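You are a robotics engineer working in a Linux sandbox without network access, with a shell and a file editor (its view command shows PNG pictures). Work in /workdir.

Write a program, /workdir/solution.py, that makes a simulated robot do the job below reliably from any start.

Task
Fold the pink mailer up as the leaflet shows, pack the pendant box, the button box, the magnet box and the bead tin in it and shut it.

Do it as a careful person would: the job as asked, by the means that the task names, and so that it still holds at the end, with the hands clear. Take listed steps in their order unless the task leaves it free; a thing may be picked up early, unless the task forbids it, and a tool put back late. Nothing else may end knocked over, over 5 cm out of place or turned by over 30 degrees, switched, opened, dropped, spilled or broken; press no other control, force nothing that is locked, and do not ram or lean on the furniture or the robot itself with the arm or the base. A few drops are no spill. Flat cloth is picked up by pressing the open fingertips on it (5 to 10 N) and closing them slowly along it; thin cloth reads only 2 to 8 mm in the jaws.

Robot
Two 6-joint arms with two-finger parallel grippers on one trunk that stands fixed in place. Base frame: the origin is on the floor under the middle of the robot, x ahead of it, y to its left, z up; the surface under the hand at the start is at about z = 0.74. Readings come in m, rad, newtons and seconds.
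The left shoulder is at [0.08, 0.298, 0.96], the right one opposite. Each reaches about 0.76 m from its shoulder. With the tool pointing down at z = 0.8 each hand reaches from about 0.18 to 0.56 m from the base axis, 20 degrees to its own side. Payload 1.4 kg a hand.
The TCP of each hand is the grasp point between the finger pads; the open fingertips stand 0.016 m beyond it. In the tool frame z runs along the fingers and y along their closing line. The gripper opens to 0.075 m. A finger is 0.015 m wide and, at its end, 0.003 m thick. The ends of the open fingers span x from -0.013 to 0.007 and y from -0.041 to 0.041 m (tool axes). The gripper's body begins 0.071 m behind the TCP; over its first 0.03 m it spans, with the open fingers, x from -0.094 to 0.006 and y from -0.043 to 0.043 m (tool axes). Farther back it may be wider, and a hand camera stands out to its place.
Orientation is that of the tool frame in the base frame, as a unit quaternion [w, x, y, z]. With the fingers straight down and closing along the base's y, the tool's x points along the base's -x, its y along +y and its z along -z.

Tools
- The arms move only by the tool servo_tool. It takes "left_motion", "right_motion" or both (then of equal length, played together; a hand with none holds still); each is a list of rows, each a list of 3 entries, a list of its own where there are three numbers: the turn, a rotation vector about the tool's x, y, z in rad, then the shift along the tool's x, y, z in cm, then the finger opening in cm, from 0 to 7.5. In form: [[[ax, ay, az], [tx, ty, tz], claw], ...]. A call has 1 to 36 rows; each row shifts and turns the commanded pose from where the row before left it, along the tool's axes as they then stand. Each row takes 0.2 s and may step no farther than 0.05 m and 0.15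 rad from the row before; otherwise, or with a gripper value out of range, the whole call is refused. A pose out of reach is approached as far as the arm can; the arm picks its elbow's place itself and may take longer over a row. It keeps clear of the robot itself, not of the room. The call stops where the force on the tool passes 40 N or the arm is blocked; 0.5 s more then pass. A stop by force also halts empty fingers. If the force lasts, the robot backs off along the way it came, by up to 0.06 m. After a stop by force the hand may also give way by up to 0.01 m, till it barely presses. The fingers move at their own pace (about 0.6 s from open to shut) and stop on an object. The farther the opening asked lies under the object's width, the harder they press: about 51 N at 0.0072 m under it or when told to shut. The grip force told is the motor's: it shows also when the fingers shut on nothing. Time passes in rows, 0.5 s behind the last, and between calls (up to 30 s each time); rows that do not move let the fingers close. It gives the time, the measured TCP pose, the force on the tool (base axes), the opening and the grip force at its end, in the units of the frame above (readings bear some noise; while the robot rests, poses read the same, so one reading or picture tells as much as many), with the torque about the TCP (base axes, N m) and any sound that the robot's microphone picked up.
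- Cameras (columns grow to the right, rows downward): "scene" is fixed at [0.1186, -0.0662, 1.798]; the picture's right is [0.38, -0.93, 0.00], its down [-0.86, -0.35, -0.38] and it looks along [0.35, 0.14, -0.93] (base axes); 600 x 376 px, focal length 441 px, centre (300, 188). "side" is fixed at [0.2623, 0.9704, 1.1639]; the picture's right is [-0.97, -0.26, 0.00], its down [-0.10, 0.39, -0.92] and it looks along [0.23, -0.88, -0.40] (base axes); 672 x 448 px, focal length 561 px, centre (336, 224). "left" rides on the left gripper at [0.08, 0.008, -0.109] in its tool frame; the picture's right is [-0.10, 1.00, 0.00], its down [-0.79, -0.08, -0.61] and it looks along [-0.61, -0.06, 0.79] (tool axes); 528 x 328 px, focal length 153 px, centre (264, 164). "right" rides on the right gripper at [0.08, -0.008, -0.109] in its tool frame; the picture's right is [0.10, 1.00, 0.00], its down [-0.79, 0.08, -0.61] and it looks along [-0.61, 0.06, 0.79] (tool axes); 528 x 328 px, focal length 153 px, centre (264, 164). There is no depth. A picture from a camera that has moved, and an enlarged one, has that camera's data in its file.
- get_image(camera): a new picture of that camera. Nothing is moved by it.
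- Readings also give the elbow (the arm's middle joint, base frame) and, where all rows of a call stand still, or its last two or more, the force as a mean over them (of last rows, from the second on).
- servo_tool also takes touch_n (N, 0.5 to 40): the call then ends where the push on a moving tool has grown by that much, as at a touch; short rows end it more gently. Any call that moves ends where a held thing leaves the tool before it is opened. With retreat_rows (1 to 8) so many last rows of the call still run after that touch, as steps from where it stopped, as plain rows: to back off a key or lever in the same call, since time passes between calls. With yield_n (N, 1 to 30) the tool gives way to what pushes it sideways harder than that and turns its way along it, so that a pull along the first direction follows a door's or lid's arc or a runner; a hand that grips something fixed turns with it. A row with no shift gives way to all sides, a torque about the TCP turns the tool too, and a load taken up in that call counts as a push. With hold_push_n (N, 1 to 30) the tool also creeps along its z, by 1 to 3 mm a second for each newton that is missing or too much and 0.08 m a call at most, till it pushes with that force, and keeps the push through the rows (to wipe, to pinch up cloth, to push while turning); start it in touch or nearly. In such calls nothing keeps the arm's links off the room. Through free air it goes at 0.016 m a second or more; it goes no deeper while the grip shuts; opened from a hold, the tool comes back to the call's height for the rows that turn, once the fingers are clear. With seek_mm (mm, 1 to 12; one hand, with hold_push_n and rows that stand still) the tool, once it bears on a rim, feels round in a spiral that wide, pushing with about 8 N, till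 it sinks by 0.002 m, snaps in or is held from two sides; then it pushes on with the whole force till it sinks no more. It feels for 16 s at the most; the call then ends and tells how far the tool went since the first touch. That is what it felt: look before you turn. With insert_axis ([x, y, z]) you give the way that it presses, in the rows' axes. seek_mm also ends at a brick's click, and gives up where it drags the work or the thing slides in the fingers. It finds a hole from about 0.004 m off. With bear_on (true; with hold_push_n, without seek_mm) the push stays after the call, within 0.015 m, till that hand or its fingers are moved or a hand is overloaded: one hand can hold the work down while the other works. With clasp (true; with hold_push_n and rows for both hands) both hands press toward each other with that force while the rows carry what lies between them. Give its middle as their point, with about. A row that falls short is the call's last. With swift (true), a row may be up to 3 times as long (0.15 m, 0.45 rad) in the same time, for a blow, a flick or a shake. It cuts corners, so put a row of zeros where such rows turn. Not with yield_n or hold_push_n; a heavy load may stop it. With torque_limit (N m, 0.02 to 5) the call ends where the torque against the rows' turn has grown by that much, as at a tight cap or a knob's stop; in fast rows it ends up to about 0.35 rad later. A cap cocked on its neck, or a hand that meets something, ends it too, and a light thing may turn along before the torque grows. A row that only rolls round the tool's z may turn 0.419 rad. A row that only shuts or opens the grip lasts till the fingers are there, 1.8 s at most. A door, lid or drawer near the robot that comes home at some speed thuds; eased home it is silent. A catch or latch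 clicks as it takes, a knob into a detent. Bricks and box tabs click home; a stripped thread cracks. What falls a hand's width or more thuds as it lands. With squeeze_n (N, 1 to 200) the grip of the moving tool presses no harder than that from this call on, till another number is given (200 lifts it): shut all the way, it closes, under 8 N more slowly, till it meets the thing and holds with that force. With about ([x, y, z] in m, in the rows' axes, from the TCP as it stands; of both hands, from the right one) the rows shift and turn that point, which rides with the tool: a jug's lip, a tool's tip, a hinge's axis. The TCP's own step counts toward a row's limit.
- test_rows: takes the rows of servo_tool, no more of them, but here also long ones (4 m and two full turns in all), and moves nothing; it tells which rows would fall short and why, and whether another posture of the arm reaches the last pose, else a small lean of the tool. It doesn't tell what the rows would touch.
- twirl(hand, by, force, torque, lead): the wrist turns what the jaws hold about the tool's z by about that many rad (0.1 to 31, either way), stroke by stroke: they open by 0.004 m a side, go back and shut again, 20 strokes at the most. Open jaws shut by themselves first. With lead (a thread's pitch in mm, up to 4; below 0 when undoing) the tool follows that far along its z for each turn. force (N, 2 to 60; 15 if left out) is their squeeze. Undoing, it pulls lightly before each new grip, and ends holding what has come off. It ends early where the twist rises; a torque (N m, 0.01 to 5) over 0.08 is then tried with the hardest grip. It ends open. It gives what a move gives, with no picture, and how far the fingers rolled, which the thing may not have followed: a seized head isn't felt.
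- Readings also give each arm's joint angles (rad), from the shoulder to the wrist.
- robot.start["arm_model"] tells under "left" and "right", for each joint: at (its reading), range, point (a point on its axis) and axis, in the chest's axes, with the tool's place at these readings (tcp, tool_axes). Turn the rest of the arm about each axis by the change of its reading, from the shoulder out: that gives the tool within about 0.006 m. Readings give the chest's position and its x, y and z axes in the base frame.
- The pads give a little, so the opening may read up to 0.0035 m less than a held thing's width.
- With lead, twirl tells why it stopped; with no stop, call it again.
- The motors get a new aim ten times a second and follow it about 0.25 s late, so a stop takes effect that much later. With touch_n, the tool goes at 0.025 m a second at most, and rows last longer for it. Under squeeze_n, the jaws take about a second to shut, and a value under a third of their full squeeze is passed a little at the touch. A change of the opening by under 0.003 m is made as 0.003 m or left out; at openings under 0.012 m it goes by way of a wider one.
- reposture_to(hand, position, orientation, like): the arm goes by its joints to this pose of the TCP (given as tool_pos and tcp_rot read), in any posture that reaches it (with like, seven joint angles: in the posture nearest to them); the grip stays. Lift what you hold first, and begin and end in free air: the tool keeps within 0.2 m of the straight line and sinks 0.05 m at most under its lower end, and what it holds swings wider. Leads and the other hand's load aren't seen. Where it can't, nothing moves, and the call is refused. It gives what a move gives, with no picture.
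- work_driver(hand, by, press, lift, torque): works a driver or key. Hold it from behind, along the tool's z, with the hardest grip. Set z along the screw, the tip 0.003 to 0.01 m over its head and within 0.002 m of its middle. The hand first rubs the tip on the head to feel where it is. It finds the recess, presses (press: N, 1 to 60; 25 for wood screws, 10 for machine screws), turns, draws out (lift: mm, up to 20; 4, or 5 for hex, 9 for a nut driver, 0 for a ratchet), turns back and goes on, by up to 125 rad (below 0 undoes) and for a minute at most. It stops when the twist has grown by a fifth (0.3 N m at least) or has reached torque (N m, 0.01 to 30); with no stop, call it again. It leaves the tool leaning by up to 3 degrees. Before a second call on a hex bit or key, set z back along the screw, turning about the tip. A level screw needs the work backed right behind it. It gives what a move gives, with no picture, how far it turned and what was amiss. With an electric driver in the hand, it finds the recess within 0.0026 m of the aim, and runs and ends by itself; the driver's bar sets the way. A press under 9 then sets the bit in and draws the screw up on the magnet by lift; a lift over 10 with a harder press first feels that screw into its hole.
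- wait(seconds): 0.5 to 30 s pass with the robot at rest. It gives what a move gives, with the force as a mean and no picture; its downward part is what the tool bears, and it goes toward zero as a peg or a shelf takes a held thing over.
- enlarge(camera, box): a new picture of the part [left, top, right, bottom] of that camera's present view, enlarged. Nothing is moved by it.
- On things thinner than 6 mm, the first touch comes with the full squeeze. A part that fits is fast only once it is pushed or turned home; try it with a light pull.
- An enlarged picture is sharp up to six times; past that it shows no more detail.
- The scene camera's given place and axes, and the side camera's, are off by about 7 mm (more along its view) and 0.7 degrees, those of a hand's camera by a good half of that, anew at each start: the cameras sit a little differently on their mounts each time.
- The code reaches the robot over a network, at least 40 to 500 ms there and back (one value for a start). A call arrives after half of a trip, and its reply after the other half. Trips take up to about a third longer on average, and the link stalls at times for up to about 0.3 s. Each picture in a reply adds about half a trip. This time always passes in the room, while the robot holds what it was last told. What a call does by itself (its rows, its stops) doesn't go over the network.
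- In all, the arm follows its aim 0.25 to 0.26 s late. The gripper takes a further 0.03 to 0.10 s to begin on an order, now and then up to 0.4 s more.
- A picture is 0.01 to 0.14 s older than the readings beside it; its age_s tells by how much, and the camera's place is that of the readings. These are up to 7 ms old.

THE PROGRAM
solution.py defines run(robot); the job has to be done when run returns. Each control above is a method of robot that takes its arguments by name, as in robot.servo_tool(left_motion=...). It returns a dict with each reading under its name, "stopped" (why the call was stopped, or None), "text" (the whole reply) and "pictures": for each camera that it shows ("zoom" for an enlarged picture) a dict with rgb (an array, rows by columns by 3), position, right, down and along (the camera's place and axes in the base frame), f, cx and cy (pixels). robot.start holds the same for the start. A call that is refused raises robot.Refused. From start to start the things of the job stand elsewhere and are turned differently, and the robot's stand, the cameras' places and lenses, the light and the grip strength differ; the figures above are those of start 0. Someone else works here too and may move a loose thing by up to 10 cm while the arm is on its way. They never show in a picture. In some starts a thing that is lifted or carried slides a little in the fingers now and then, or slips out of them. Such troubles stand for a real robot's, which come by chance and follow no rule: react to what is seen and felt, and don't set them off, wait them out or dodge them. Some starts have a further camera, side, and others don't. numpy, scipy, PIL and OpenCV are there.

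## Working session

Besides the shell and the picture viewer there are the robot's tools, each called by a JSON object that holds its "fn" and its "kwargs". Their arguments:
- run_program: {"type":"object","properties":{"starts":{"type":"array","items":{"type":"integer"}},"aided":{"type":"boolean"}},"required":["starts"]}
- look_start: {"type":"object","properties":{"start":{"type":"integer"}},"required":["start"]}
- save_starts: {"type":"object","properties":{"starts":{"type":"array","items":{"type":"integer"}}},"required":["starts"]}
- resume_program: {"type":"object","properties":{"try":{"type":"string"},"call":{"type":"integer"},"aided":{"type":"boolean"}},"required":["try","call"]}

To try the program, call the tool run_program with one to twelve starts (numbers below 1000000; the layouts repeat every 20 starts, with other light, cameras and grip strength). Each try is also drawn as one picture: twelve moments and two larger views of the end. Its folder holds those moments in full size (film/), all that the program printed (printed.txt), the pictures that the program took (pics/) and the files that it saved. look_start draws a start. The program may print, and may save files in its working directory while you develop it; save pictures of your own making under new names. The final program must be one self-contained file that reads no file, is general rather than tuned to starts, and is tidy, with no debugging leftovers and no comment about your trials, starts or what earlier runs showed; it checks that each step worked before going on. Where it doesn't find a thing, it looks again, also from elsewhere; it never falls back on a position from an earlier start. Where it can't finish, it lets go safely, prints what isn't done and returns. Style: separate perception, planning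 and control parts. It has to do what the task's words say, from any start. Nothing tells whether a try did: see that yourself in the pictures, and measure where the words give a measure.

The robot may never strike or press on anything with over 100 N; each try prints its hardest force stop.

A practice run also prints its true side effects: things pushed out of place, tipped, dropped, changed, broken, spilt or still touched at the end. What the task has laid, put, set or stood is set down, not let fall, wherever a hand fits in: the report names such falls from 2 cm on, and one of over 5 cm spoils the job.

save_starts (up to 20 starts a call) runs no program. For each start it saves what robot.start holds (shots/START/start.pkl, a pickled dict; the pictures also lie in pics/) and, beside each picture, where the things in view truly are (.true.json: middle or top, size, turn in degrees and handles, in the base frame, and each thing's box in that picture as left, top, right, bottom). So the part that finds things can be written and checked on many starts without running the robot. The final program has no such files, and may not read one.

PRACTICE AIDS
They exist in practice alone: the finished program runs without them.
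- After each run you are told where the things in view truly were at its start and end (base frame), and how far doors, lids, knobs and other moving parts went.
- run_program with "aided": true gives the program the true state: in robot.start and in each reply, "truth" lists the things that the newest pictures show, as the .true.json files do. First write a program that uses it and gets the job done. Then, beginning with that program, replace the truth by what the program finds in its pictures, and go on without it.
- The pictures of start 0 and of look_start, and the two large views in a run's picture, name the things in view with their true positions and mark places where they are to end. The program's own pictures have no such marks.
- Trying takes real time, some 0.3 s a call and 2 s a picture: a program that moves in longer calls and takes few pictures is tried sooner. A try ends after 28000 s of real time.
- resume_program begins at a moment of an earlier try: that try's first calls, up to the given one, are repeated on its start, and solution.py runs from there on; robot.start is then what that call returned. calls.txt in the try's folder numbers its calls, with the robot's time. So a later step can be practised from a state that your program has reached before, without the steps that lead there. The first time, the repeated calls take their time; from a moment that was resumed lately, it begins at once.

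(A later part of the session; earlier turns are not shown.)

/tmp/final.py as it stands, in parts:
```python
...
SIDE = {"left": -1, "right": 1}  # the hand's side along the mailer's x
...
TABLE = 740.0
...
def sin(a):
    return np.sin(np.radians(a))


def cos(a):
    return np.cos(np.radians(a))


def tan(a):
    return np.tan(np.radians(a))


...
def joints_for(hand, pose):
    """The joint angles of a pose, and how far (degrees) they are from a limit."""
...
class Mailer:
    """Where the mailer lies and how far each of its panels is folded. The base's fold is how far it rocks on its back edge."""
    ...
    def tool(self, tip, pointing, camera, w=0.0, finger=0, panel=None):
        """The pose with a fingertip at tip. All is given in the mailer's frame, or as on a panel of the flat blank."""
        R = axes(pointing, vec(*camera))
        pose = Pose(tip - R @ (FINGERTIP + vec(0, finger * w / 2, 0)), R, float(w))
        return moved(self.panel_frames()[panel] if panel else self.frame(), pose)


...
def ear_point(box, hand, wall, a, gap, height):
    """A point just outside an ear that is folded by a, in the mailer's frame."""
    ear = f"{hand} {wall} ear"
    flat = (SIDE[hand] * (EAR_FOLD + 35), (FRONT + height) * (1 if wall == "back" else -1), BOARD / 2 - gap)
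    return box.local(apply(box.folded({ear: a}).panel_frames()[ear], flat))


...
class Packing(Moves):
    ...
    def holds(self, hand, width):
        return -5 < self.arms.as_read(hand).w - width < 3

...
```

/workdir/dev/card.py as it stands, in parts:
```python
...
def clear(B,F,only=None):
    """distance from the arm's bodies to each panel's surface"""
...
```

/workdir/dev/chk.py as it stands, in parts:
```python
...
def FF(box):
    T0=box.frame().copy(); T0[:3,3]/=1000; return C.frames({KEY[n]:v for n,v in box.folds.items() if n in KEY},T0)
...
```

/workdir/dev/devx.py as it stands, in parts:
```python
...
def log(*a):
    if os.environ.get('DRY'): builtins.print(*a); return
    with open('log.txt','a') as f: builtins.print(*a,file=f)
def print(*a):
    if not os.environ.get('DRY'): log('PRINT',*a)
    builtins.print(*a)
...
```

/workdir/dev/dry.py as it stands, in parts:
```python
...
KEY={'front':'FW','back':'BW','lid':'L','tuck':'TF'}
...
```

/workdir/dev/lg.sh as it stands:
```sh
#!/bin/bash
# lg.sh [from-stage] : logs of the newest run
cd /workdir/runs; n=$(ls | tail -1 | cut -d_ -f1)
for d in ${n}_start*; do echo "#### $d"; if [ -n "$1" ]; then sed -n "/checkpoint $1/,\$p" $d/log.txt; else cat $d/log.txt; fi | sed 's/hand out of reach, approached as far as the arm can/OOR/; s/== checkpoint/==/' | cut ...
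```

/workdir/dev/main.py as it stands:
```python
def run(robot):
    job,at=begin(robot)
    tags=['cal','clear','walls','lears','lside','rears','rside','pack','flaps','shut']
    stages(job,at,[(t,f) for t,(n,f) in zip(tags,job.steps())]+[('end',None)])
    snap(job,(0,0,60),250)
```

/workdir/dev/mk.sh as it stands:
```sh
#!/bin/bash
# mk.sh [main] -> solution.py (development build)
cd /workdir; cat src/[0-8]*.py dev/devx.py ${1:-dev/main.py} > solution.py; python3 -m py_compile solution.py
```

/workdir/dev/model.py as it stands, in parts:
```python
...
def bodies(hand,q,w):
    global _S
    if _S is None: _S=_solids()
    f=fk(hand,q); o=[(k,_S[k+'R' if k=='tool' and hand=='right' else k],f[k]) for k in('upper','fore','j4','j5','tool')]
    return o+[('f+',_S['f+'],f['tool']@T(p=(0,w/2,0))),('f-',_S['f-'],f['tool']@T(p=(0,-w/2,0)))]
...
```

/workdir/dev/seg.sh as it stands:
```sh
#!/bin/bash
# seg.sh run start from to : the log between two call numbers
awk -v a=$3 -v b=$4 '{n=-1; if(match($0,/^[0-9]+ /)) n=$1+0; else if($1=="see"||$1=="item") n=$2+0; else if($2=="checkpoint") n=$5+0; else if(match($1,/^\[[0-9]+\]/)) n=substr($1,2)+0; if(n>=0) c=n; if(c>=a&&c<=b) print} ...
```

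{"fn": "run_program", "kwargs": {"starts": [32], "aided": true}}

```text
start 32: the program ran to its end; ended at 14 s after 9 calls; force stops 0; side effects: none; picture: runs/069_start32/film.png
truly, at the start (base frame, m): pink mailer middle [0.329, 0.074, 0.741], turned -65.0 degrees; pendant box middle [0.312, 0.4, 0.748], turned 89.0 degrees; pink mailer inside top [0.333, 0.075, 0.743], turned -65.0 degrees; button box middle [0.467, 0.423, 0.748], turned -103.0 degrees; magnet box middle [0.45, -0.215, 0.748], turned 64.0 degrees; bead tin middle [0.278, -0.217, 0.748], turned 68.0 degrees; pink mailer right front ear middle [0.292, -0.057, 0.741], turned to -0.0 degrees (shut 90.0, open 0.0); pink mailer left back ear middle [0.367, 0.204, 0.741], turned to 0.0 degrees (shut 90.0, open 0.0); pink mailer left outer wall middle [0.278, 0.184, 0.741], turned to -0.0 degrees (shut 90.0, open 0.0); pink mailer right outer wall middle [0.38, -0.037, 0.741], turned to -0.0 degrees (shut 90.0, open 0.0); pink mailer right wall top middle [0.398, -0.075, 0.741], turned to 0.0 degrees (shut 90.0, open 0.0); pink mailer left wall top middle [0.261, 0.222, 0.741], turned to 0.0 degrees (shut 90.0, open 0.0); pink mailer right inner wall middle [0.415, -0.112, 0.741], turned to 0.0 degrees (shut 90.0, open 0.0); pink mailer left inner wall middle [0.244, 0.26, 0.741], turned to 0.0 degrees (shut 90.0, open 0.0); pink mailer left lid wing middle [0.448, 0.239, 0.741], turned to 0.0 degrees (shut 90.0, open 0.0); pink mailer back wall middle [0.411, 0.111, 0.741], turned to -0.0 degrees (shut 90.0, open 0.0)
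truly, at the end (base frame, m): pink mailer middle [0.329, 0.074, 0.741], turned -65.0 degrees; pendant box middle [0.312, 0.4, 0.748], turned 89.0 degrees; pink mailer inside top [0.333, 0.075, 0.743], turned -65.0 degrees; button box middle [0.467, 0.423, 0.748], turned -103.0 degrees; magnet box middle [0.45, -0.215, 0.748], turned 64.0 degrees; bead tin middle [0.278, -0.217, 0.748], turned 68.0 degrees; pink mailer left lid wing middle [0.448, 0.239, 0.741], turned to 0.0 degrees (shut 90.0, open 0.0); pink mailer left back ear middle [0.367, 0.204, 0.741], turned to 0.0 degrees (shut 90.0, open 0.0); pink mailer lid middle [0.491, 0.148, 0.741], turned to -0.0 degrees (shut 90.0, open 0.0); pink mailer tuck flap middle [0.568, 0.184, 0.741], turned to -0.0 degrees (shut 90.0, open 0.0); pink mailer back wall middle [0.411, 0.111, 0.741], turned to -0.0 degrees (shut 90.0, open 0.0); pink mailer right inner wall middle [0.415, -0.112, 0.741], turned to 0.0 degrees (shut 90.0, open 0.0); pink mailer left wall top middle [0.261, 0.222, 0.741], turned to 0.0 degrees (shut 90.0, open 0.0); pink mailer left outer wall middle [0.278, 0.184, 0.741], turned to -0.0 degrees (shut 90.0, open 0.0); pink mailer left inner wall middle [0.244, 0.26, 0.741], turned to 0.0 degrees (shut 90.0, open 0.0); pink mailer right wall top middle [0.398, -0.075, 0.741], turned to 0.0 degrees (shut 90.0, open 0.0)
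truly, parts that move: pink mailer right front ear turns from 90 (shut) to 0 (open) degrees: -0 at the start, -0 to -0 on the way, -0 at the end; pink mailer left back ear turns from 90 (shut) to 0 (open) degrees: 0 at the start, 0 to 0 on the way, 0 at the end; pink mailer left outer wall turns from 90 (shut) to 0 (open) degrees: -0 at the start, -0 to -0 on the way, -0 at the end; pink mailer right outer wall turns from 90 (shut) to 0 (open) degrees: -0 at the start, -0 to -0 on the way, -0 at the end; pink mailer right wall top turns from 90 (shut) to 0 (open) degrees: 0 at the start, 0 to 0 on the way, 0 at the end; pink mailer left wall top turns from 90 (shut) to 0 (open) degrees: 0 at the start, 0 to 0 on the way, 0 at the end; pink mailer right inner wall turns from 90 (shut) to 0 (open) degrees: 0 at the start, 0 to 0 on the way, 0 at the end; pink mailer left inner wall turns from 90 (shut) to 0 (open) degrees: 0 at the start, 0 to 0 on the way, 0 at the end
```

```bash
cd /workdir && dev/lg.sh | tr -s ' ' | cut -c1-175
```

```text
#### 069_start32
over |l z 801.4 lag [ 0.6 -1.9 -1.4] F [-1.6 -1.1 -0.1] |r z 803.0 lag [ 0.3 2.6 -3. ] F [-1.3 1. 0.7]
left down |l z 754.2 lag [ 0.1 -0.3 -4.2] F [-0.7 0.3 10.5] |r z 802.9 lag [ 0.3 2.9 -2.9] F [-1.1 0.2 -0.1]
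right touch |l z 754.9 lag [ 0.1 -0.9 -4.9] F [0.7 0.4 3. ] |r z 755.9 lag [-0.4 1.6 0. ] F [1.4 0.2 2.1]
wait |l z 754.9 lag [ 0.1 -0.9 -4.9] F [0.8 0. 1.6] |r z 756.2 lag [-0.9 1.2 -0.3] F [-0.6 -0.5 0.3]
up |l z 802.4 lag [ 1.1 1.5 -2.4] F [-0.7 1.2 0.4] |r z 804.0 lag [-0.1 -1.2 1.9] F [-0.5 -1. -0.6]
up |l z 823.0 lag [ 0.6 1.3 -3. ] F [-2.4 -0.2 0. ] |r z 824.3 lag [ 1.4 -0.2 1.6] F [-2.2 -0.5 -0.4]
repost 0.9 s |l z 820.4 lag [ 0.3 0.1 -0.4] F [-0.8 -0.8 0.6] |r z 825.1 lag [ 0.6 -0.1 0.8] F [-1. -0.7 -1.1]
repost 1.0 s |l z 820.4 lag [ 0.3 0.1 -0.4] F [-0.1 0.2 1.3] |r z 825.8 lag [-0.5 0.4 0.1] F [-2.7 0.2 0.4]
up |l z 839.8 lag [ 1.3 -0.6 0.2] F [-2.4 0.1 1.1] |r z 846.3 lag [ 1.2 0.1 -0.4] F [-2.8 -0.9 -0.1]
```

```bash
cd /workdir
dev/seg.sh 061 4 534 563; dev/seg.sh 061 8 211 243 | cut -c1-150
```

```text
   see 534 (411,-3,-87.9) sc 0.78 miss [-1.3 -1.8] -0.1 LW=95/96
== foldtuck534
537 t786 rim |l -79,-21,80 lag -20,-12,-19 F 0,1,13 |box -1,-2,2 -0 t0 | LW=96
539 t794 tuck |r 37,45,183 lag 3,2,-5 F 1,-1,0 |l -79,-21,80 lag -20,-12,-19 F 0,1,13 |box -2,1,1 +2 t0 | TK=95 LID=-10
   see 545 (414,-2,-86.1) sc 0.69 miss [-1.6 -1.4] 0.1 LID=-5/-1 TK=55/54
== checkpoint shut
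== shutlid545
547 t809 ridge (2, 85, 2) |r 24,5,185 lag 1,0,-1 F 1,-2,1 w48 |l -79,-21,80 lag -21,-11,-20 F 1,1,12 |box -2,-1,1 +0 t0 | TK=79 LID=6
548 t810 ridge (10, 107, -2) |r 23,-7,160 lag 2,2,-1 F 2,-2,2 w48 |l -79,-21,80 lag -21,-11,-20 F 1,1,13 |box -2,-1,1 +0 t0 | TK=104 LID=14
549 t812 ridge (36, 109, 15) |r 21,-31,125 lag 4,-1,-1 F -1,0,4 w48 |l -79,-21,80 lag -21,-11,-20 F 0,0,12 |box -2,-1,1 +0 t0 | TK=114 LID=32
550 t814 ridge (59, 108, 30) |r 21,-42,89 lag 4,-2,-2 F 0,-1,3 w52 |l -79,-21,80 lag -21,-11,-19 F 0,0,13 |box -2,-1,1 +0 t0 | LID=55 RT=91
551 t816 down (62, 27, 56, 2) |r 20,0,115 lag 8,-11,-9 F 0,0,1 w57 |box -1,-2,1 -1 t0 | TK=111
552 t816 down (66, 20, 65, 3) |r 20,2,114 lag 10,-20,-12 F 1,-1,6 w66 |box -1,-2,1 -1 t0 | LID=53
553 t818 down (70, 12, 74, 3) |r 20,0,108 lag 10,-19,-8 F 0,0,3 w74 |box -1,-2,1 -1 t0 | TK=108 LID=60
554 t819 down (77, 4, 74, 4) |r 22,-6,97 lag 9,-17,-5 F 1,1,2 w74 |box -1,-2,1 -1 t0 | TK=103 LID=73
555 t820 down (84, -2, 74, 4) |r 22,-7,89 lag 8,-13,-3 F 1,-1,2 w74 |box -1,-2,1 -1 t0 | LID=82 TK=97 FW=89
556 t820 down (90, -8, 74, 4) |r 23,-8,82 lag 7,-9,-2 F 0,-1,3 w74 |box -1,-2,1 -1 t0 | LID=89 TK=90
557 t821 down (90, -8, 74, 8) |r 23,-10,79 lag 10,-12,-4 F -1,2,4 w74 |box -1,-2,1 -1 t0 | LID=92 TK=88
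558 t826 pressed |r 23,-10,79 lag 10,-11,-3 F 0,2,5 w74 |box -1,-2,1 -1 t0 | 
   see 563 (412,-3,-87.0) sc 0.92 miss [-1.4 -1.1] -0.0 LID=86/92
== checkpoint end
   see 211 (448,3,-89.7) sc 0.76 miss [ 2.4 -1.3] -0.9 FW=89/89
== checkpoint lears
== startbackear211
213 t373 gripped |r 64,-55,47 lag -2,2,-3 F 0,-2,3 w2 |box 1,-4,2 +0 t0 | RFE=-9 FW=88 RO=0 RT=1 LFE=-18
   w 2.2
   see 217 (435,3,-89.4) sc 0.76 miss [ 2.1 -1.7] -0.2 RFE=-16/-9
219 t382 pushed to -20 f1.4 |l -114,68,11 lag 2,-3,2 F 2,1,-1 |box 3,-2,2 -0 t0 | LBE=-9
220 t383 pushed to 4 f1.1 |l -118,54,13 lag 3,-3,2 F 1,4,-2 |box 3,-1,2 -0 t0 | LBE=8
221 t385 pushed to 29 f2.0 |l -116,47,15 lag 3,-9,2 F -2,5,0 |box 0,-5,3 +2 t1 | LI=53
222 t386 pushed to 54 f3.6 |l -107,41,18 lag 6,-14,1 F -3,7,1 |box -3,-9,5 +4 t4 | LBE=6 RFE=-11 FW=92 LT=1 LI=56 BW=86
223 t387 pushed to 79 f4.3 |l -90,41,27 lag 5,-22,-5 F -3,7,2 |box -7,-16,7 +8 t6 | LBE=2 RFE=-15 FW=95 BW=89 LT=2 LI=79
224 t388 pushed to 105 f3.5 |l -73,40,29 lag 5,-19,-3 F -4,6,-2 |box -5,-14,10 +6 t9 | LBE=26 FW=99 BW=92 RO=2 LT=-0 LW=9
227 t393 dwelt |l -77,30,26 lag 6,-31,-11 F -3,8,2 |r 64,-57,47 lag 0,13,-2 F 1,-2,8 w3 |box -7,-20,8 +8 t7 | BW=96 LW=11
   see 231 (423,6,-88.3) sc 0.76 miss [ 2.6 -1.4] -0.3 LBE=6/4 RBE=-21/-37
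== startbackear231
233 t412 pushed to 19 f2.3 |l -116,47,12 lag 2,-8,3 F 0,4,0 |box 3,-3,2 +1 t0 | LBE=10 RFE=-10 FW=89 LI=44 LW=0
234 t413 pushed to 41 f2.3 |l -111,31,12 lag 4,-6,3 F 0,2,-1 |box 1,-4,1 +1 t0 | LBE=30
235 t414 pushed to 62 f2.2 |l -102,21,11 lag 4,-5,3 F -1,2,-1 |box 2,-4,1 +1 t0 | LBE=52
236 t416 pushed to 83 f2.3 |l -90,16,11 lag 5,-3,4 F -2,2,-1 |box 2,-4,1 -0 t0 | LBE=72 BW=93
237 t417 pushed to 105 f2.5 |l -78,15,11 lag 5,0,5 F -2,-1,0 |box 3,-3,2 -0 t0 | LBE=91
239 t421 dwelt |l -76,16,13 lag 5,-1,6 F -1,1,-1 |r 66,-52,47 lag 0,8,-2 F 1,-1,2 w2 |box 3,-2,1 -1 t0 | LBE=93 BW=90
   see 243 (423,5,-88.8) sc 0.70 miss [ 2.4 -1.8] -0.8 LBE=53/52 RBE=-22/-37
== foldear243
```

```bash
cd /workdir && for d in runs/060_start{6,10,11,16} runs/061_start{1,4,5,7,8}; do echo "## $d"; grep -A14 "checkpoint walls-raiseback" $d/log.txt | grep "back 132\|high\|dwelt" | sed 's/|l .*|/|/; s/^[0-9]* t[0-9]* //; s/|r [^ ]* lag [^ ]* F [^,]*,[^,]*,/F/' | tr '\n' ';' | tr -s ' '; echo; grep -A14 "checkpoint walls-raisefront" $d/log.txt | grep "front 132\|high\|dwelt" | sed 's/|l .*|/|/; s/^[0-9]* t[0-9]* //; s/|r [^ ]* lag [^ ]* F [^,]*,[^,]*,/F/' | tr '\n' ';' | tr -s ' '; echo; done | sed 's/[LR][BF]E=[-0-9]*//g' | tr -s ' ' | cut -c1-260
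```

```text
## runs/060_start6
back 132 F2 |box 1,1,4 +1 t1 | LT=2 BW=131 LID=2 ;high -10 F10 |box 1,0,1 +1 t0 | BW=140 ;high -10 F10 |box 1,0,1 +1 t0 | ;high -10 F9 |box 1,0,1 +1 t0 | ;high -10 F10 |box 1,0,1 +1 t0 | ;dwelt F9 | BW=142 ;
front 132 F2 |box 0,3,4 +0 t1 | LT=2 FW=133 ;high -2 F17 |box 0,4,1 +0 t0 | FW=150 ;high -3 F15 |box 0,4,1 +0 t0 | FW=151 ;high -3 F13 |box 0,4,1 +0 t0 | ;high -4 F12 |box 0,4,1 +1 t0 | FW=154 ;dwelt F9 | ;dwelt | ;
## runs/060_start10
back 132 F6 |box 1,1,3 +0 t1 | LT=3 BW=135 LID=4 ;high 5 F17 | BW=149 LID=2 ;high -1 F15 | BW=154 ;high -4 F11 | BW=158 LID=-3 ;high -6 F11 | BW=160 LID=-5 ;dwelt F9 | ;
front 132 F1 |box 1,0,4 +0 t2 | LT=3 FW=130 ;high -2 F12 | FW=146 ;high -2 F11 | ;high -3 F11 | ;high -3 F10 | FW=148 ;dwelt F9 | ;dwelt | ;
## runs/060_start11
back 132 F5 | BW=136 LID=3 ;high 5 F17 | BW=149 ;high -1 F16 | BW=154 ;high -5 F11 | BW=158 LID=-2 ;high -7 F10 | BW=160 LID=-4 ;dwelt F10 | ;
front 132 F3 |box 1,2,4 +0 t2 | FW=128 ;high 1 F13 |box 1,2,1 +0 t0 | FW=146 ;high -0 F10 |box 1,2,1 +0 t0 | ;high -1 F10 |box 1,2,1 +0 t0 | ;high -1 F10 |box 1,2,1 +0 t0 | FW=147 ;dwelt F10 | ;dwelt | ;
## runs/060_start16
back 132 F4 |box 1,1,2 -1 t1 | LT=2 BW=135 LID=3 ;high 6 F17 | BW=150 ;high -2 F14 | BW=156 LID=0 ;high -6 F11 | BW=160 LID=-4 ;high -6 F10 | ;dwelt F10 | ;
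front 132 F2 |box 1,1,4 +0 t2 | LT=3 FW=127 ;high -2 F12 | FW=145 ;high -3 F10 | ;high -3 F11 | ;high -3 F10 | ;dwelt F11 | FW=147 ;dwelt | ;
## runs/061_start1
back 132 F5 | LT=2 BW=137 LID=2 ;high 8 F23 | BW=146 ;high 4 F24 | BW=149 ;high -1 F24 | BW=152 ;high -6 F17 | BW=158 ;high -8 F9 | BW=161 LID=-2 ;dwelt F7 | ;
front 132 F0 |box 1,1,4 +0 t2 | LT=3 LO=2 FW=130 ;high 6 F24 |box 1,2,1 +0 t0 | LO=-0 FW=143 ;high 2 F28 |box 1,2,1 +0 t0 | FW=147 ;high -0 F26 |box 1,2,1 +0 t0 | FW=150 ;high -2 F22 |box 1,2,1 +0 t0 | FW=153 ;high -3 F15 |box 1,2,1 +0 t0 | FW=155 ;dwelt F9 | 
## runs/061_start4
back 132 F3 | LT=2 BW=136 LID=2 ;high 9 F16 | BW=144 ;high 5 F19 | BW=147 ;high 1 F19 | BW=149 ;high -1 F16 | BW=151 ;high -3 F13 | BW=154 ;dwelt F6 | BW=158 ;
front 132 F1 |box 0,1,4 -0 t2 | LT=2 FW=129 ;high 5 F22 | FW=142 ;high 2 F22 | FW=146 ;high -1 F22 | FW=148 ;high -3 F19 | FW=151 ;high -3 F14 | ;dwelt F9 | ;
## runs/061_start5
back 132 F6 |box 1,0,1 +1 t0 | LT=2 BW=136 ;high 7 F24 |box 1,0,1 +1 t0 | BW=146 ;high 4 F24 |box 1,0,1 +1 t0 | BW=148 ;high -1 F25 |box 1,0,1 +1 t0 | BW=151 ;high -4 F19 |box 1,0,1 +1 t0 | BW=156 ;high -7 F12 |box 1,0,1 +1 t0 | BW=159 LID=-2 ;dwelt F8 | ;
front 132 F2 |box 0,2,4 +0 t1 | LT=3 FW=132 ;high 3 F26 |box 0,2,1 +1 t0 | FW=144 ;high 0 F27 |box 0,2,1 +1 t0 | FW=147 ;high -2 F22 |box 0,2,1 +1 t0 | FW=151 ;high -3 F17 |box 0,2,1 +1 t0 | ;high -2 F12 |box 0,2,1 +1 t0 | FW=153 ;dwelt F9 | ;
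## runs/061_start7
back 132 F5 | LT=3 LID=5 BW=137 ;high 9 F22 | BW=146 LID=14 ;high 4 F23 | BW=150 LID=12 ;high 1 F24 | BW=153 LID=9 ;high -6 F16 | BW=159 LID=2 ;high -7 F10 | BW=161 LID=-1 ;dwelt F8 | ;
front 132 F2 |box 0,2,4 -0 t2 | LT=2 LO=2 FW=129 ;high 5 F25 |box 0,2,1 -0 t0 | LO=-0 FW=143 ;high 1 F27 |box 0,5,1 +1 t0 | FW=146 ;high -1 F21 |box 0,5,1 +1 t0 | FW=150 ;high -1 F18 |box 0,5,1 +1 t0 | ;high -2 F15 |box 0,5,1 +1 t0 | FW=152 ;dwelt F12 | ;
## runs/061_start8
back 132 F5 |box 0,1,1 -1 t0 | LT=2 LI=51 BW=136 LID=3 ;high 9 F22 |box 0,1,1 -1 t0 | BW=146 LID=7 ;high 4 F24 |box 0,1,1 -1 t0 | BW=149 LID=4 ;high -0 F24 |box 0,1,1 -1 t0 | BW=152 LID=1 ;high -5 F16 |box 0,1,1 -1 t0 | BW=158 LID=-7 ;high -7 F10 |box 0,1,1 -1
front 132 F1 |box 2,1,4 -0 t2 | LT=2 LI=50 LO=2 FW=129 ;high 6 F21 |box 2,1,1 -0 t0 | LO=-0 FW=142 ;high 1 F24 |box 2,1,1 -0 t0 | FW=146 ;high -2 F18 |box 2,1,1 -0 t0 | FW=150 ;high -2 F15 |box 2,1,1 -0 t0 | ;high -2 F13 |box 2,1,1 -0 t0 | ;dwelt F10 | FW=151 
```

```bash
cd /workdir && for s in 060_start2 060_start3 060_start10 060_start11 061_start0 061_start1 061_start4 061_start5 061_start7 061_start8; do echo "## $s"; grep -E " (table|edge|lift [0-9]*|creased) " runs/$s/log.txt | grep "|l" | grep -v "|r" | head -7 | tail -n +2| sed 's/^[0-9]* t[0-9]* //; s/ w5[0-9]//; s/|l //; s/lag [^ ]* //; s/|box [^|]*//; s/|//' | tr '\n' ';' | tr -s ' '; echo; grep -m1 -o "LI=[0-9]*/[0-9]*" runs/$s/log.txt; done | cut -c1-300
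```

```text
## 060_start2
edge -236,27,3 F -7,0,5 ;lift 30 -225,27,41 F -13,0,4 LI=16 LT=13;lift 42 -219,27,52 F -9,3,5 LI=26;lift 52 -213,27,60 F -6,-1,5 LI=34;lift 62 -209,27,63 F -5,3,4 LI=38;creased -152,27,78 F -1,0,7 LI=97 LT=3;
LI=52/52
## 060_start3
edge -237,24,3 F -9,2,5 ;lift 30 -227,24,39 F -11,-2,4 LI=15 LT=13;lift 42 -219,24,53 F -7,2,5 LI=27;lift 52 -213,23,59 F -6,3,5 LI=35;lift 62 -207,23,64 F -6,0,6 LI=43 LT=10;creased -153,24,77 F -1,0,5 LI=95 LT=4;
LI=52/51
## 060_start10
edge -241,21,2 F -10,1,11 ;lift 30 -227,22,38 F -12,-1,4 LI=15 LT=13;lift 42 -217,22,51 F -6,2,4 LI=29;lift 52 -203,23,58 F -2,0,1 LI=36 LO=5;lift 62 -195,23,64 F -3,0,-1 LI=42;creased -161,22,71 F -1,-1,1 LI=68 LO=10;
LI=36/35
## 060_start11
edge -237,20,3 F -7,2,8 ;lift 30 -226,21,41 F -11,1,4 LI=17 LT=13;lift 42 -219,21,53 F -8,2,5 LI=28;lift 52 -215,21,58 F -8,0,5 LI=34;lift 62 -206,20,65 F -7,0,6 LI=45 LT=10;creased -154,21,77 F -1,1,6 LI=94 LT=5;
LI=51/50
## 061_start0
edge -237,24,1 F -7,0,3 ;lift 30 -226,24,39 F -12,-1,3 LI=16 LT=13;lift 42 -215,23,51 F -7,1,5 LI=31;lift 52 -204,24,59 F -2,0,1 LI=36 LT=12 LO=5;lift 62 -195,24,64 F -1,2,0 LI=40 LT=14 LO=7;creased -162,24,71 F -1,-1,0 LI=69 LO=9;
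LI=35/35
## 061_start1
edge -238,20,0 F -8,-1,9 ;lift 30 -226,22,37 F -13,-1,2 LI=16 LT=13;lift 42 -217,21,48 F -7,3,5 LI=29;lift 52 -198,22,57 F -1,1,0 LI=43 LO=3;lift 62 -193,22,62 F -2,0,0 LO=5;creased -160,21,68 F -2,-1,0 LI=72 LO=8;
LI=39/38
## 061_start4
edge -238,23,2 F -5,-2,3 ;lift 30 -227,24,40 F -11,0,4 LI=16 LT=13;lift 42 -216,24,53 F -6,-1,4 LI=31;lift 52 -204,23,60 F -1,-1,0 LI=36 LT=12 LO=6;lift 62 -198,24,64 F -2,-1,0 LI=39 LT=13;creased -163,24,72 F -2,-1,0 LI=69 LO=8;
LI=37/36
## 061_start5
edge -247,19,2 F -12,1,16 ;lift 30 -229,21,35 F -13,0,3 LI=14 LT=12;lift 42 -223,21,47 F -9,1,4 LI=22 LT=14;lift 52 -218,21,55 F -7,3,4 LI=29;lift 62 -211,20,61 F -8,3,5 LI=38 LT=11;creased -162,20,68 F -2,0,2 LI=80 LO=2;
LI=43/42
## 061_start7
edge -248,23,0 F -11,2,13 ;lift 30 -228,23,36 F -11,-2,4 LI=14 LT=12;lift 42 -222,23,47 F -9,1,4 LI=23;lift 52 -217,23,53 F -8,2,5 LI=30;lift 62 -211,23,58 F -7,1,4 LI=37;creased -162,21,68 F -1,-1,0 LI=80 LT=10 LO=2;
LI=44/43
## 061_start8
edge -244,21,1 F -8,0,8 ;lift 30 -227,22,36 F -11,1,2 LI=14 LT=12;lift 42 -221,22,48 F -7,1,4 LI=23;lift 52 -215,22,55 F -6,1,4 LI=31;lift 62 -209,22,61 F -5,1,5 LI=39;creased -152,22,75 F 0,1,7 w49 LI=97 LT=2;
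LI=52/52
```

```bash
cd /workdir && cat dev/chk.py; tail -25 dev/c1.py
```

```text
"""design checks: chk(tag, box, left=pose, right=pose, touch=[panels the fingers may touch])"""
import os,sys; os.environ['DRY']='1'; sys.path[:0]=['/workdir','/workdir/dev']
import numpy as np, cv2, card as C, model as M, solution as S
from solution import *
from dry import KEY
SHOTS=[]
def FF(box):
    T0=box.frame().copy(); T0[:3,3]/=1000; return C.frames({KEY[n]:v for n,v in box.folds.items() if n in KEY},T0)
def chk(tag,box,show=False,lim=8,**P):
    F=FF(box); o=str(tag); B={}
    for h,p in P.items():
        q,m=S.joints_for(h,p); B[h]=M.bodies(h,np.radians(q),p.w/1000)
        o+=' |%s'%h[0]
        if m<15: o+=' IK%.0f(J%d)'%(m,np.argmin(np.minimum(q-S.JOINT_LOW,S.JOINT_HIGH-q))+1)
        lo=C.lowest([b for b in B[h] if b[0] not in('f+','f-')])
        if lo[0]<.77: o+=' low%.0f'%((lo[0]-.74)*1000)
        lo=C.lowest([b for b in B[h] if b[0] in('f+','f-')])
        if lo[0]<.748: o+=' flow%.0f'%((lo[0]-.74)*1000)
        pts=np.vstack([M.ap(T,s.P) for k,s,T in B[h] if k!='upper']); d=np.maximum(pts[:,0]-.13,np.maximum(.80-pts[:,2],pts[:,2]-.87)).min()*1000
        if d<60: o+=' STAND%.0f'%d
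        for grp,l in (([b for b in B[h] if b[0] in('f+','f-')],lim/2),([b for b in B[h] if b[0] not in('f+','f-')],lim*1.5)):
            for n,v in C.clear(grp,F).items():
                if v[0]*1000<l: o+=' %s:%s=%.0f'%(n,v[1],v[0]*1000)
    if len(B)==2:
        d=M.dist(B['left'],B['right'])
        if d[0]<.045: o+=' | gap %.0f %s %s'%(d[0]*1000,d[1],d[2])
    print(o)
    if show: SHOTS.append(({h:(p.p/1000,p.R,p.w/1000) for h,p in P.items()},F))
def draw(which='fs',W=330,H=270):
    im=[C.views(P,F,which,W=W,H=H) for P,F in SHOTS]; k=max(1,4//len(which))
    im+=[im[0]*0]*(-len(im)%k); cv2.imwrite('/workdir/pics/m.png',np.vstack([np.hstack(im[i:i+k]) for i in range(0,len(im),k)]))
import sys; sys.path.insert(0,'/workdir/dev')
from chk import *
def wing(box,hand,p):
    F=FF(box); q,m=S.joints_for(hand,p); B=M.bodies(hand,np.radians(q),p.w/1000); c=C.clear(B,F)
    k=min([n for n in c if n in('LLW','RLW','L','TF','BW')],key=lambda n:c[n][0]); return '%s:%s=%.0f'%(k,c[k][1],c[k][0]*1000)
base={'front':88,'left back ear':92,'left front ear':92,'left inner':35,'right inner':35}
h='left'
for bw in (93,88,83,78):
    box=Mailer((435,0,TABLE),-90,{'back':bw,**base})
    print(bw,'inner',[wing(box,h,on_inner(box,h,a,34-a/6)) for a in (44,55,66,78)])
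    print(bw,'scoop',[wing(box,h,scooping(box,h,a)) for a in (42,62,81,90)])
    print(bw,'squeeze',[wing(box,h,squeezing(box,h,a)) for a in (95,120,150,160)])
    print(bw,'over',[wing(box,h,over_side_wall(box,h,w,z,r)) for w,z,r in ((26,27,0),(16,18,2),(9,9,2))], wing(box,h,on_side_wall(box,h,9,12,46)))
box=with_side(Mailer((435,0,TABLE),-90,{'back':78,**base}),h,38,33)
for a in (60,78,94):
    b=box.folded({'back':a}); P=against_wing(b,h,a,1); chk(a,b,left=P); P=offset(box,P,(-60,0,10))
    for sh in (.25,.5,.75,1): chk('     way',b,left=between(at_rest(box,h),P,sh))
```

```bash
cd /workdir && dev/mk.sh && cat > dev/c2.py <<'EOF'
import sys; sys.path.insert(0,'/workdir/dev')
from chk import *
def uw(box, hand, a, gap=6.0,pitch=45,roll=0):
    s, swing = SIDE[hand], np.interp(a, (0, 50, 100), (0, 12, 35))
    p=box.tool(ear_point(box, hand, "back", a, gap, 14), (-s * cos(swing), sin(swing), -tan(pitch)), (-s * sin(swing), -cos(swing), 0))
    return p
def cl(box,hand,p):
    F=FF(box); q,m=S.joints_for(hand,p); B=M.bodies(hand,np.radians(q),p.w/1000); c=C.clear(B,F)
    return c
print(KEY)
for bw in (78,90):
  for li in (38,52):
    for pitch in (45,50,55):
        o=''
        for a,gap in ((-40,22),(-20,6),(5,6),(30,6),(55,6),(80,6),(105,6)):
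            box=Mailer((430,0,TABLE),-90,{'back':bw,'front':88,'left inner':li,'left back ear':a})
            c=cl(box,'left',uw(box,'left',a,gap,pitch)); o+=' %3.0f/%3.0f'%(c[KEY['left inner']][0]*1000,c[KEY['left wing']][0]*1000)
        print(bw,li,pitch,o)
EOF
python3 dev/c2.py
```

```text
{'front': 'FW', 'back': 'BW', 'lid': 'L', 'tuck': 'TF', 'left front ear': 'LFE', 'left back ear': 'LBE', 'left wing': 'LLW', 'left outer': 'LOW', 'left top': 'LWT', 'left inner': 'LIW', 'right front ear': 'RFE', 'right back ear': 'RBE', 'right wing': 'RLW', 'right outer': 'ROW', 'right top': 'RWT', 'right inner': 'RIW'}
78 38 45   43/ 12  21/ 10   8/ 12  10/ 11  13/  9  13/ 11  15/ 10
78 38 50   47/ 11  25/  2  16/  4  18/  3  21/  1  21/  3  22/  2
78 38 55   49/ 11  31/ -6  24/ -5  26/ -5  29/ -7  29/ -5  30/ -5
78 52 45   25/ 12  19/ 10   3/ 12  -6/ 11  -3/  9  -4/ 11  -1/ 10
78 52 50   36/ 11  20/  2   3/  4   2/  3   5/  1   5/  3   4/  2
78 52 55   46/ 11  22/ -6   9/ -5  10/ -5  13/ -7  12/ -5  13/ -5
90 38 45   44/ 34  20/ 16   8/ 13   8/ 12   9/ 10   7/  9   9/  6
90 38 50   49/ 34  26/ 12  16/  5  16/  4  17/  2  15/  1  17/ -2
90 38 55   49/ 30  32/ 12  24/ -3  24/ -4  25/ -6  23/ -7  25/ -9
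90 52 45   31/ 34  17/ 16   1/ 13  -8/ 12  -7/ 10  -9/  9  -4/  6
90 52 50   42/ 34  18/ 12   1/  5   0/  4   1/  2  -1/  1   1/ -2
90 52 55   47/ 30  21/ 12   8/ -3   8/ -4   9/ -6   7/ -7   9/ -9
```

```bash
cd /workdir && cat > dev/locks.py <<'EOF'
import re,glob,sys
for d in sorted(sum([glob.glob('runs/%s_start*'%r) for r in sys.argv[1:]],[]),key=lambda d:int(d.split('start')[1])):
    st={}; o=None
    for l in open(d+'/log.txt'):
        if '|' in l: st.update(re.findall(r'(\w+)=(-?\d+)(?!/|\d)',l))
        m=re.match(r'\d+ t\d+ (rolled|closed|press \d+|pressed home|eased) \|(\w) (\S+) lag \S+ F (\S+)(?: w(\d+))?',l)
        if m:
            H=m.group(2).upper(); ang='%s/%s/%s'%tuple(st.get(H+k) for k in 'OTI')
            if m.group(1)=='rolled': o='%s %s BW%s FW%s BE%s FE%s %s'%(d[5:].replace('_start','/'),H,st.get('BW'),st.get('FW'),st.get(H+'BE'),st.get(H+'FE'),ang)
            elif o is None: continue
            elif m.group(1)=='closed': o+=' [w%s %s'%(m.group(5),ang)
            elif m.group(1)=='eased': o+=' ]%s'%ang; 
            elif m.group(1).startswith('press '): o+=' %s:%s/%s'%(m.group(4).split(',')[2],st.get(H+'T'),st.get(H+'I'))
        if 'click' in l and o: o+=' *'
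        if o and ('checkpoint' in l): print(o); o=None
EOF
python3 dev/locks.py 060 061 | cut -c1-330
```

```text
061/1 L BW89 FW88 BE90 FE92 90/45/126 [w12 90/54/122 21:64/116 22:76/104 * 27:88/92 ]90/92/88
061/1 R BW89 FW91 BE90 FE91 90/50/124 [w11 90/57/121 25:63/117 28:70/110 * 27:84/96 ]90/91/88
060/2 L BW70 FW86 BE90 FE90 90/51/122 [w10 90/57/122 18:68/112 * 20:81/99 ]90/90/89
060/2 R BW69 FW90 BE90 FE89 90/46/125 [w10 90/58/122 20:62/118 22:71/109 * 26:84/96 ]90/91/88
060/3 L BW78 FW84 BE90 FE89 90/46/124 [w18 90/58/120 18:58/120 20:60/120 23:60/120 24:60/120 24:60/120 ]90/56/117 [w9 90/59/121 25:59/121 27:59/121 29:59/121 29:59/121 34:60/121 ]90/60/114 [w11 90/60/119 24:60/119 28:63/117 27:63/117 33:63/117 34:63/117 ]90/63/113 *
060/3 L BW70 FW88 BE90 FE89 90/53/120 [w9 90/63/117 27:63/117 29:63/117 29:63/117 30:63/117 35:64/116 ]90/62/112 [w9 90/62/118 27:62/118 30:62/118 29:62/118 34:62/118 17:62/116 ]90/71/104 [w16 90/71/106 29:71/106 34:71/106 36:71/106 17:71/106 ]90/71/109 *
061/4 L BW86 FW88 BE90 FE90 90/48/124 [w12 90/56/121 20:66/114 24:74/106 * 28:82/98 ]90/91/89
061/4 R BW88 FW91 BE90 FE91 90/44/127 [w13 90/53/122 14:61/118 21:61/118 27:61/118 27:61/118 28:61/118 ]90/55/118 [w10 90/60/118 17:68/112 20:76/104 * 26:86/94 ]90/93/86
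061/5 L BW87 FW87 BE90 FE90 90/49/124 [w11 90/57/121 25:66/114 28:73/107 * 28:82/99 ]90/93/86
061/5 R BW89 FW91 BE90 FE90 90/48/126 [w10 90/56/122 * 21:80/100 ]90/91/88
060/6 L BW80 FW87 BE89 FE90 90/49/124 [w9 90/60/120 20:68/112 25:72/109 28:72/109 28:72/109 32:76/104 ]90/69/110 [w9 90/69/110 21:75/105 27:78/102 * 28:78/102 ]90/89/91
060/6 R BW88 FW91 BE90 FE90 90/49/124 [w9 90/58/121 24:69/111 * 28:83/97 ]90/91/88
061/7 L BW88 FW88 BE90 FE89 90/49/124 [w11 90/56/121 23:59/121 28:59/121 27:59/119 31:59/119 34:59/119 ]90/56/119 [w9 90/60/119 23:60/119 29:60/119 28:61/119 32:61/119 38:64/116 ]90/60/114 [w11 90/60/119 * 18:80/101 ]90/90/89
061/7 R BW88 FW91 BE90 FE90 90/50/124 [w9 90/60/120 26:77/103 * 28:87/93 ]90/91/88
061/8 L BW87 FW87 BE89 FE90 90/50/124 [w9 90/58/121 21:63/117 26:79/101 * 28:85/95 ]90/91/89
061/8 R BW88 FW91 BE90 FE90 90/45/126 [w13 90/54/123 24:68/112 28:68/112 30:68/112 34:68/112 37:70/110 ]90/64/110 [w10 90/69/110 25:74/106 * 29:83/98 ]90/93/87
060/10 L BW78 FW86 BE91 FE90 90/50/123 [w9 90/60/120 25:67/113 27:68/113 29:68/111 34:70/111 38:72/108 ]90/66/108 [w10 90/69/111 24:71/109 28:74/107 30:76/105 30:76/105 35:78/103 ]90/74/105 [w10 90/74/105 * 25:80/101 ]90/91/89
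060/10 R BW89 FW91 BE90 FE91 90/46/125 [w12 90/54/122 16:59/122 22:59/120 27:59/120 26:59/120 28:60/120 ]90/54/120 [w9 90/59/120 18:59/120 25:61/120 28:61/120 26:61/120 29:61/118 ]90/57/118 [w12 90/57/120 16:70/110 22:70/110 * 26:82/99 ]90/91/89
060/11 L BW83 FW86 BE90 FE90 90/51/123 [w9 90/60/120 28:60/120 29:63/117 30:63/117 35:65/115 35:69/111 ]90/64/111 [w9 90/69/111 29:69/111 28:69/111 29:69/111 34:69/111 39:71/109 ]90/65/109 [w11 90/69/111 * 21:89/92 ]90/92/88
060/11 R BW88 FW91 BE90 FE89 90/45/126 [w13 90/54/123 24:64/116 28:64/116 28:64/116 29:64/116 33:64/116 ]90/59/116 [w9 90/62/118 23:62/118 28:72/108 28:78/103 * 31:80/100 ]90/91/88
060/16 L BW82 FW88 BE90 FE90 90/50/122 [w9 90/60/120 25:67/113 * 27:80/100 ]90/91/89
060/16 R BW88 FW91 BE89 FE92 90/47/125 [w9 90/58/122 24:68/112 26:79/101 * 28:83/97 ]90/91/88
```

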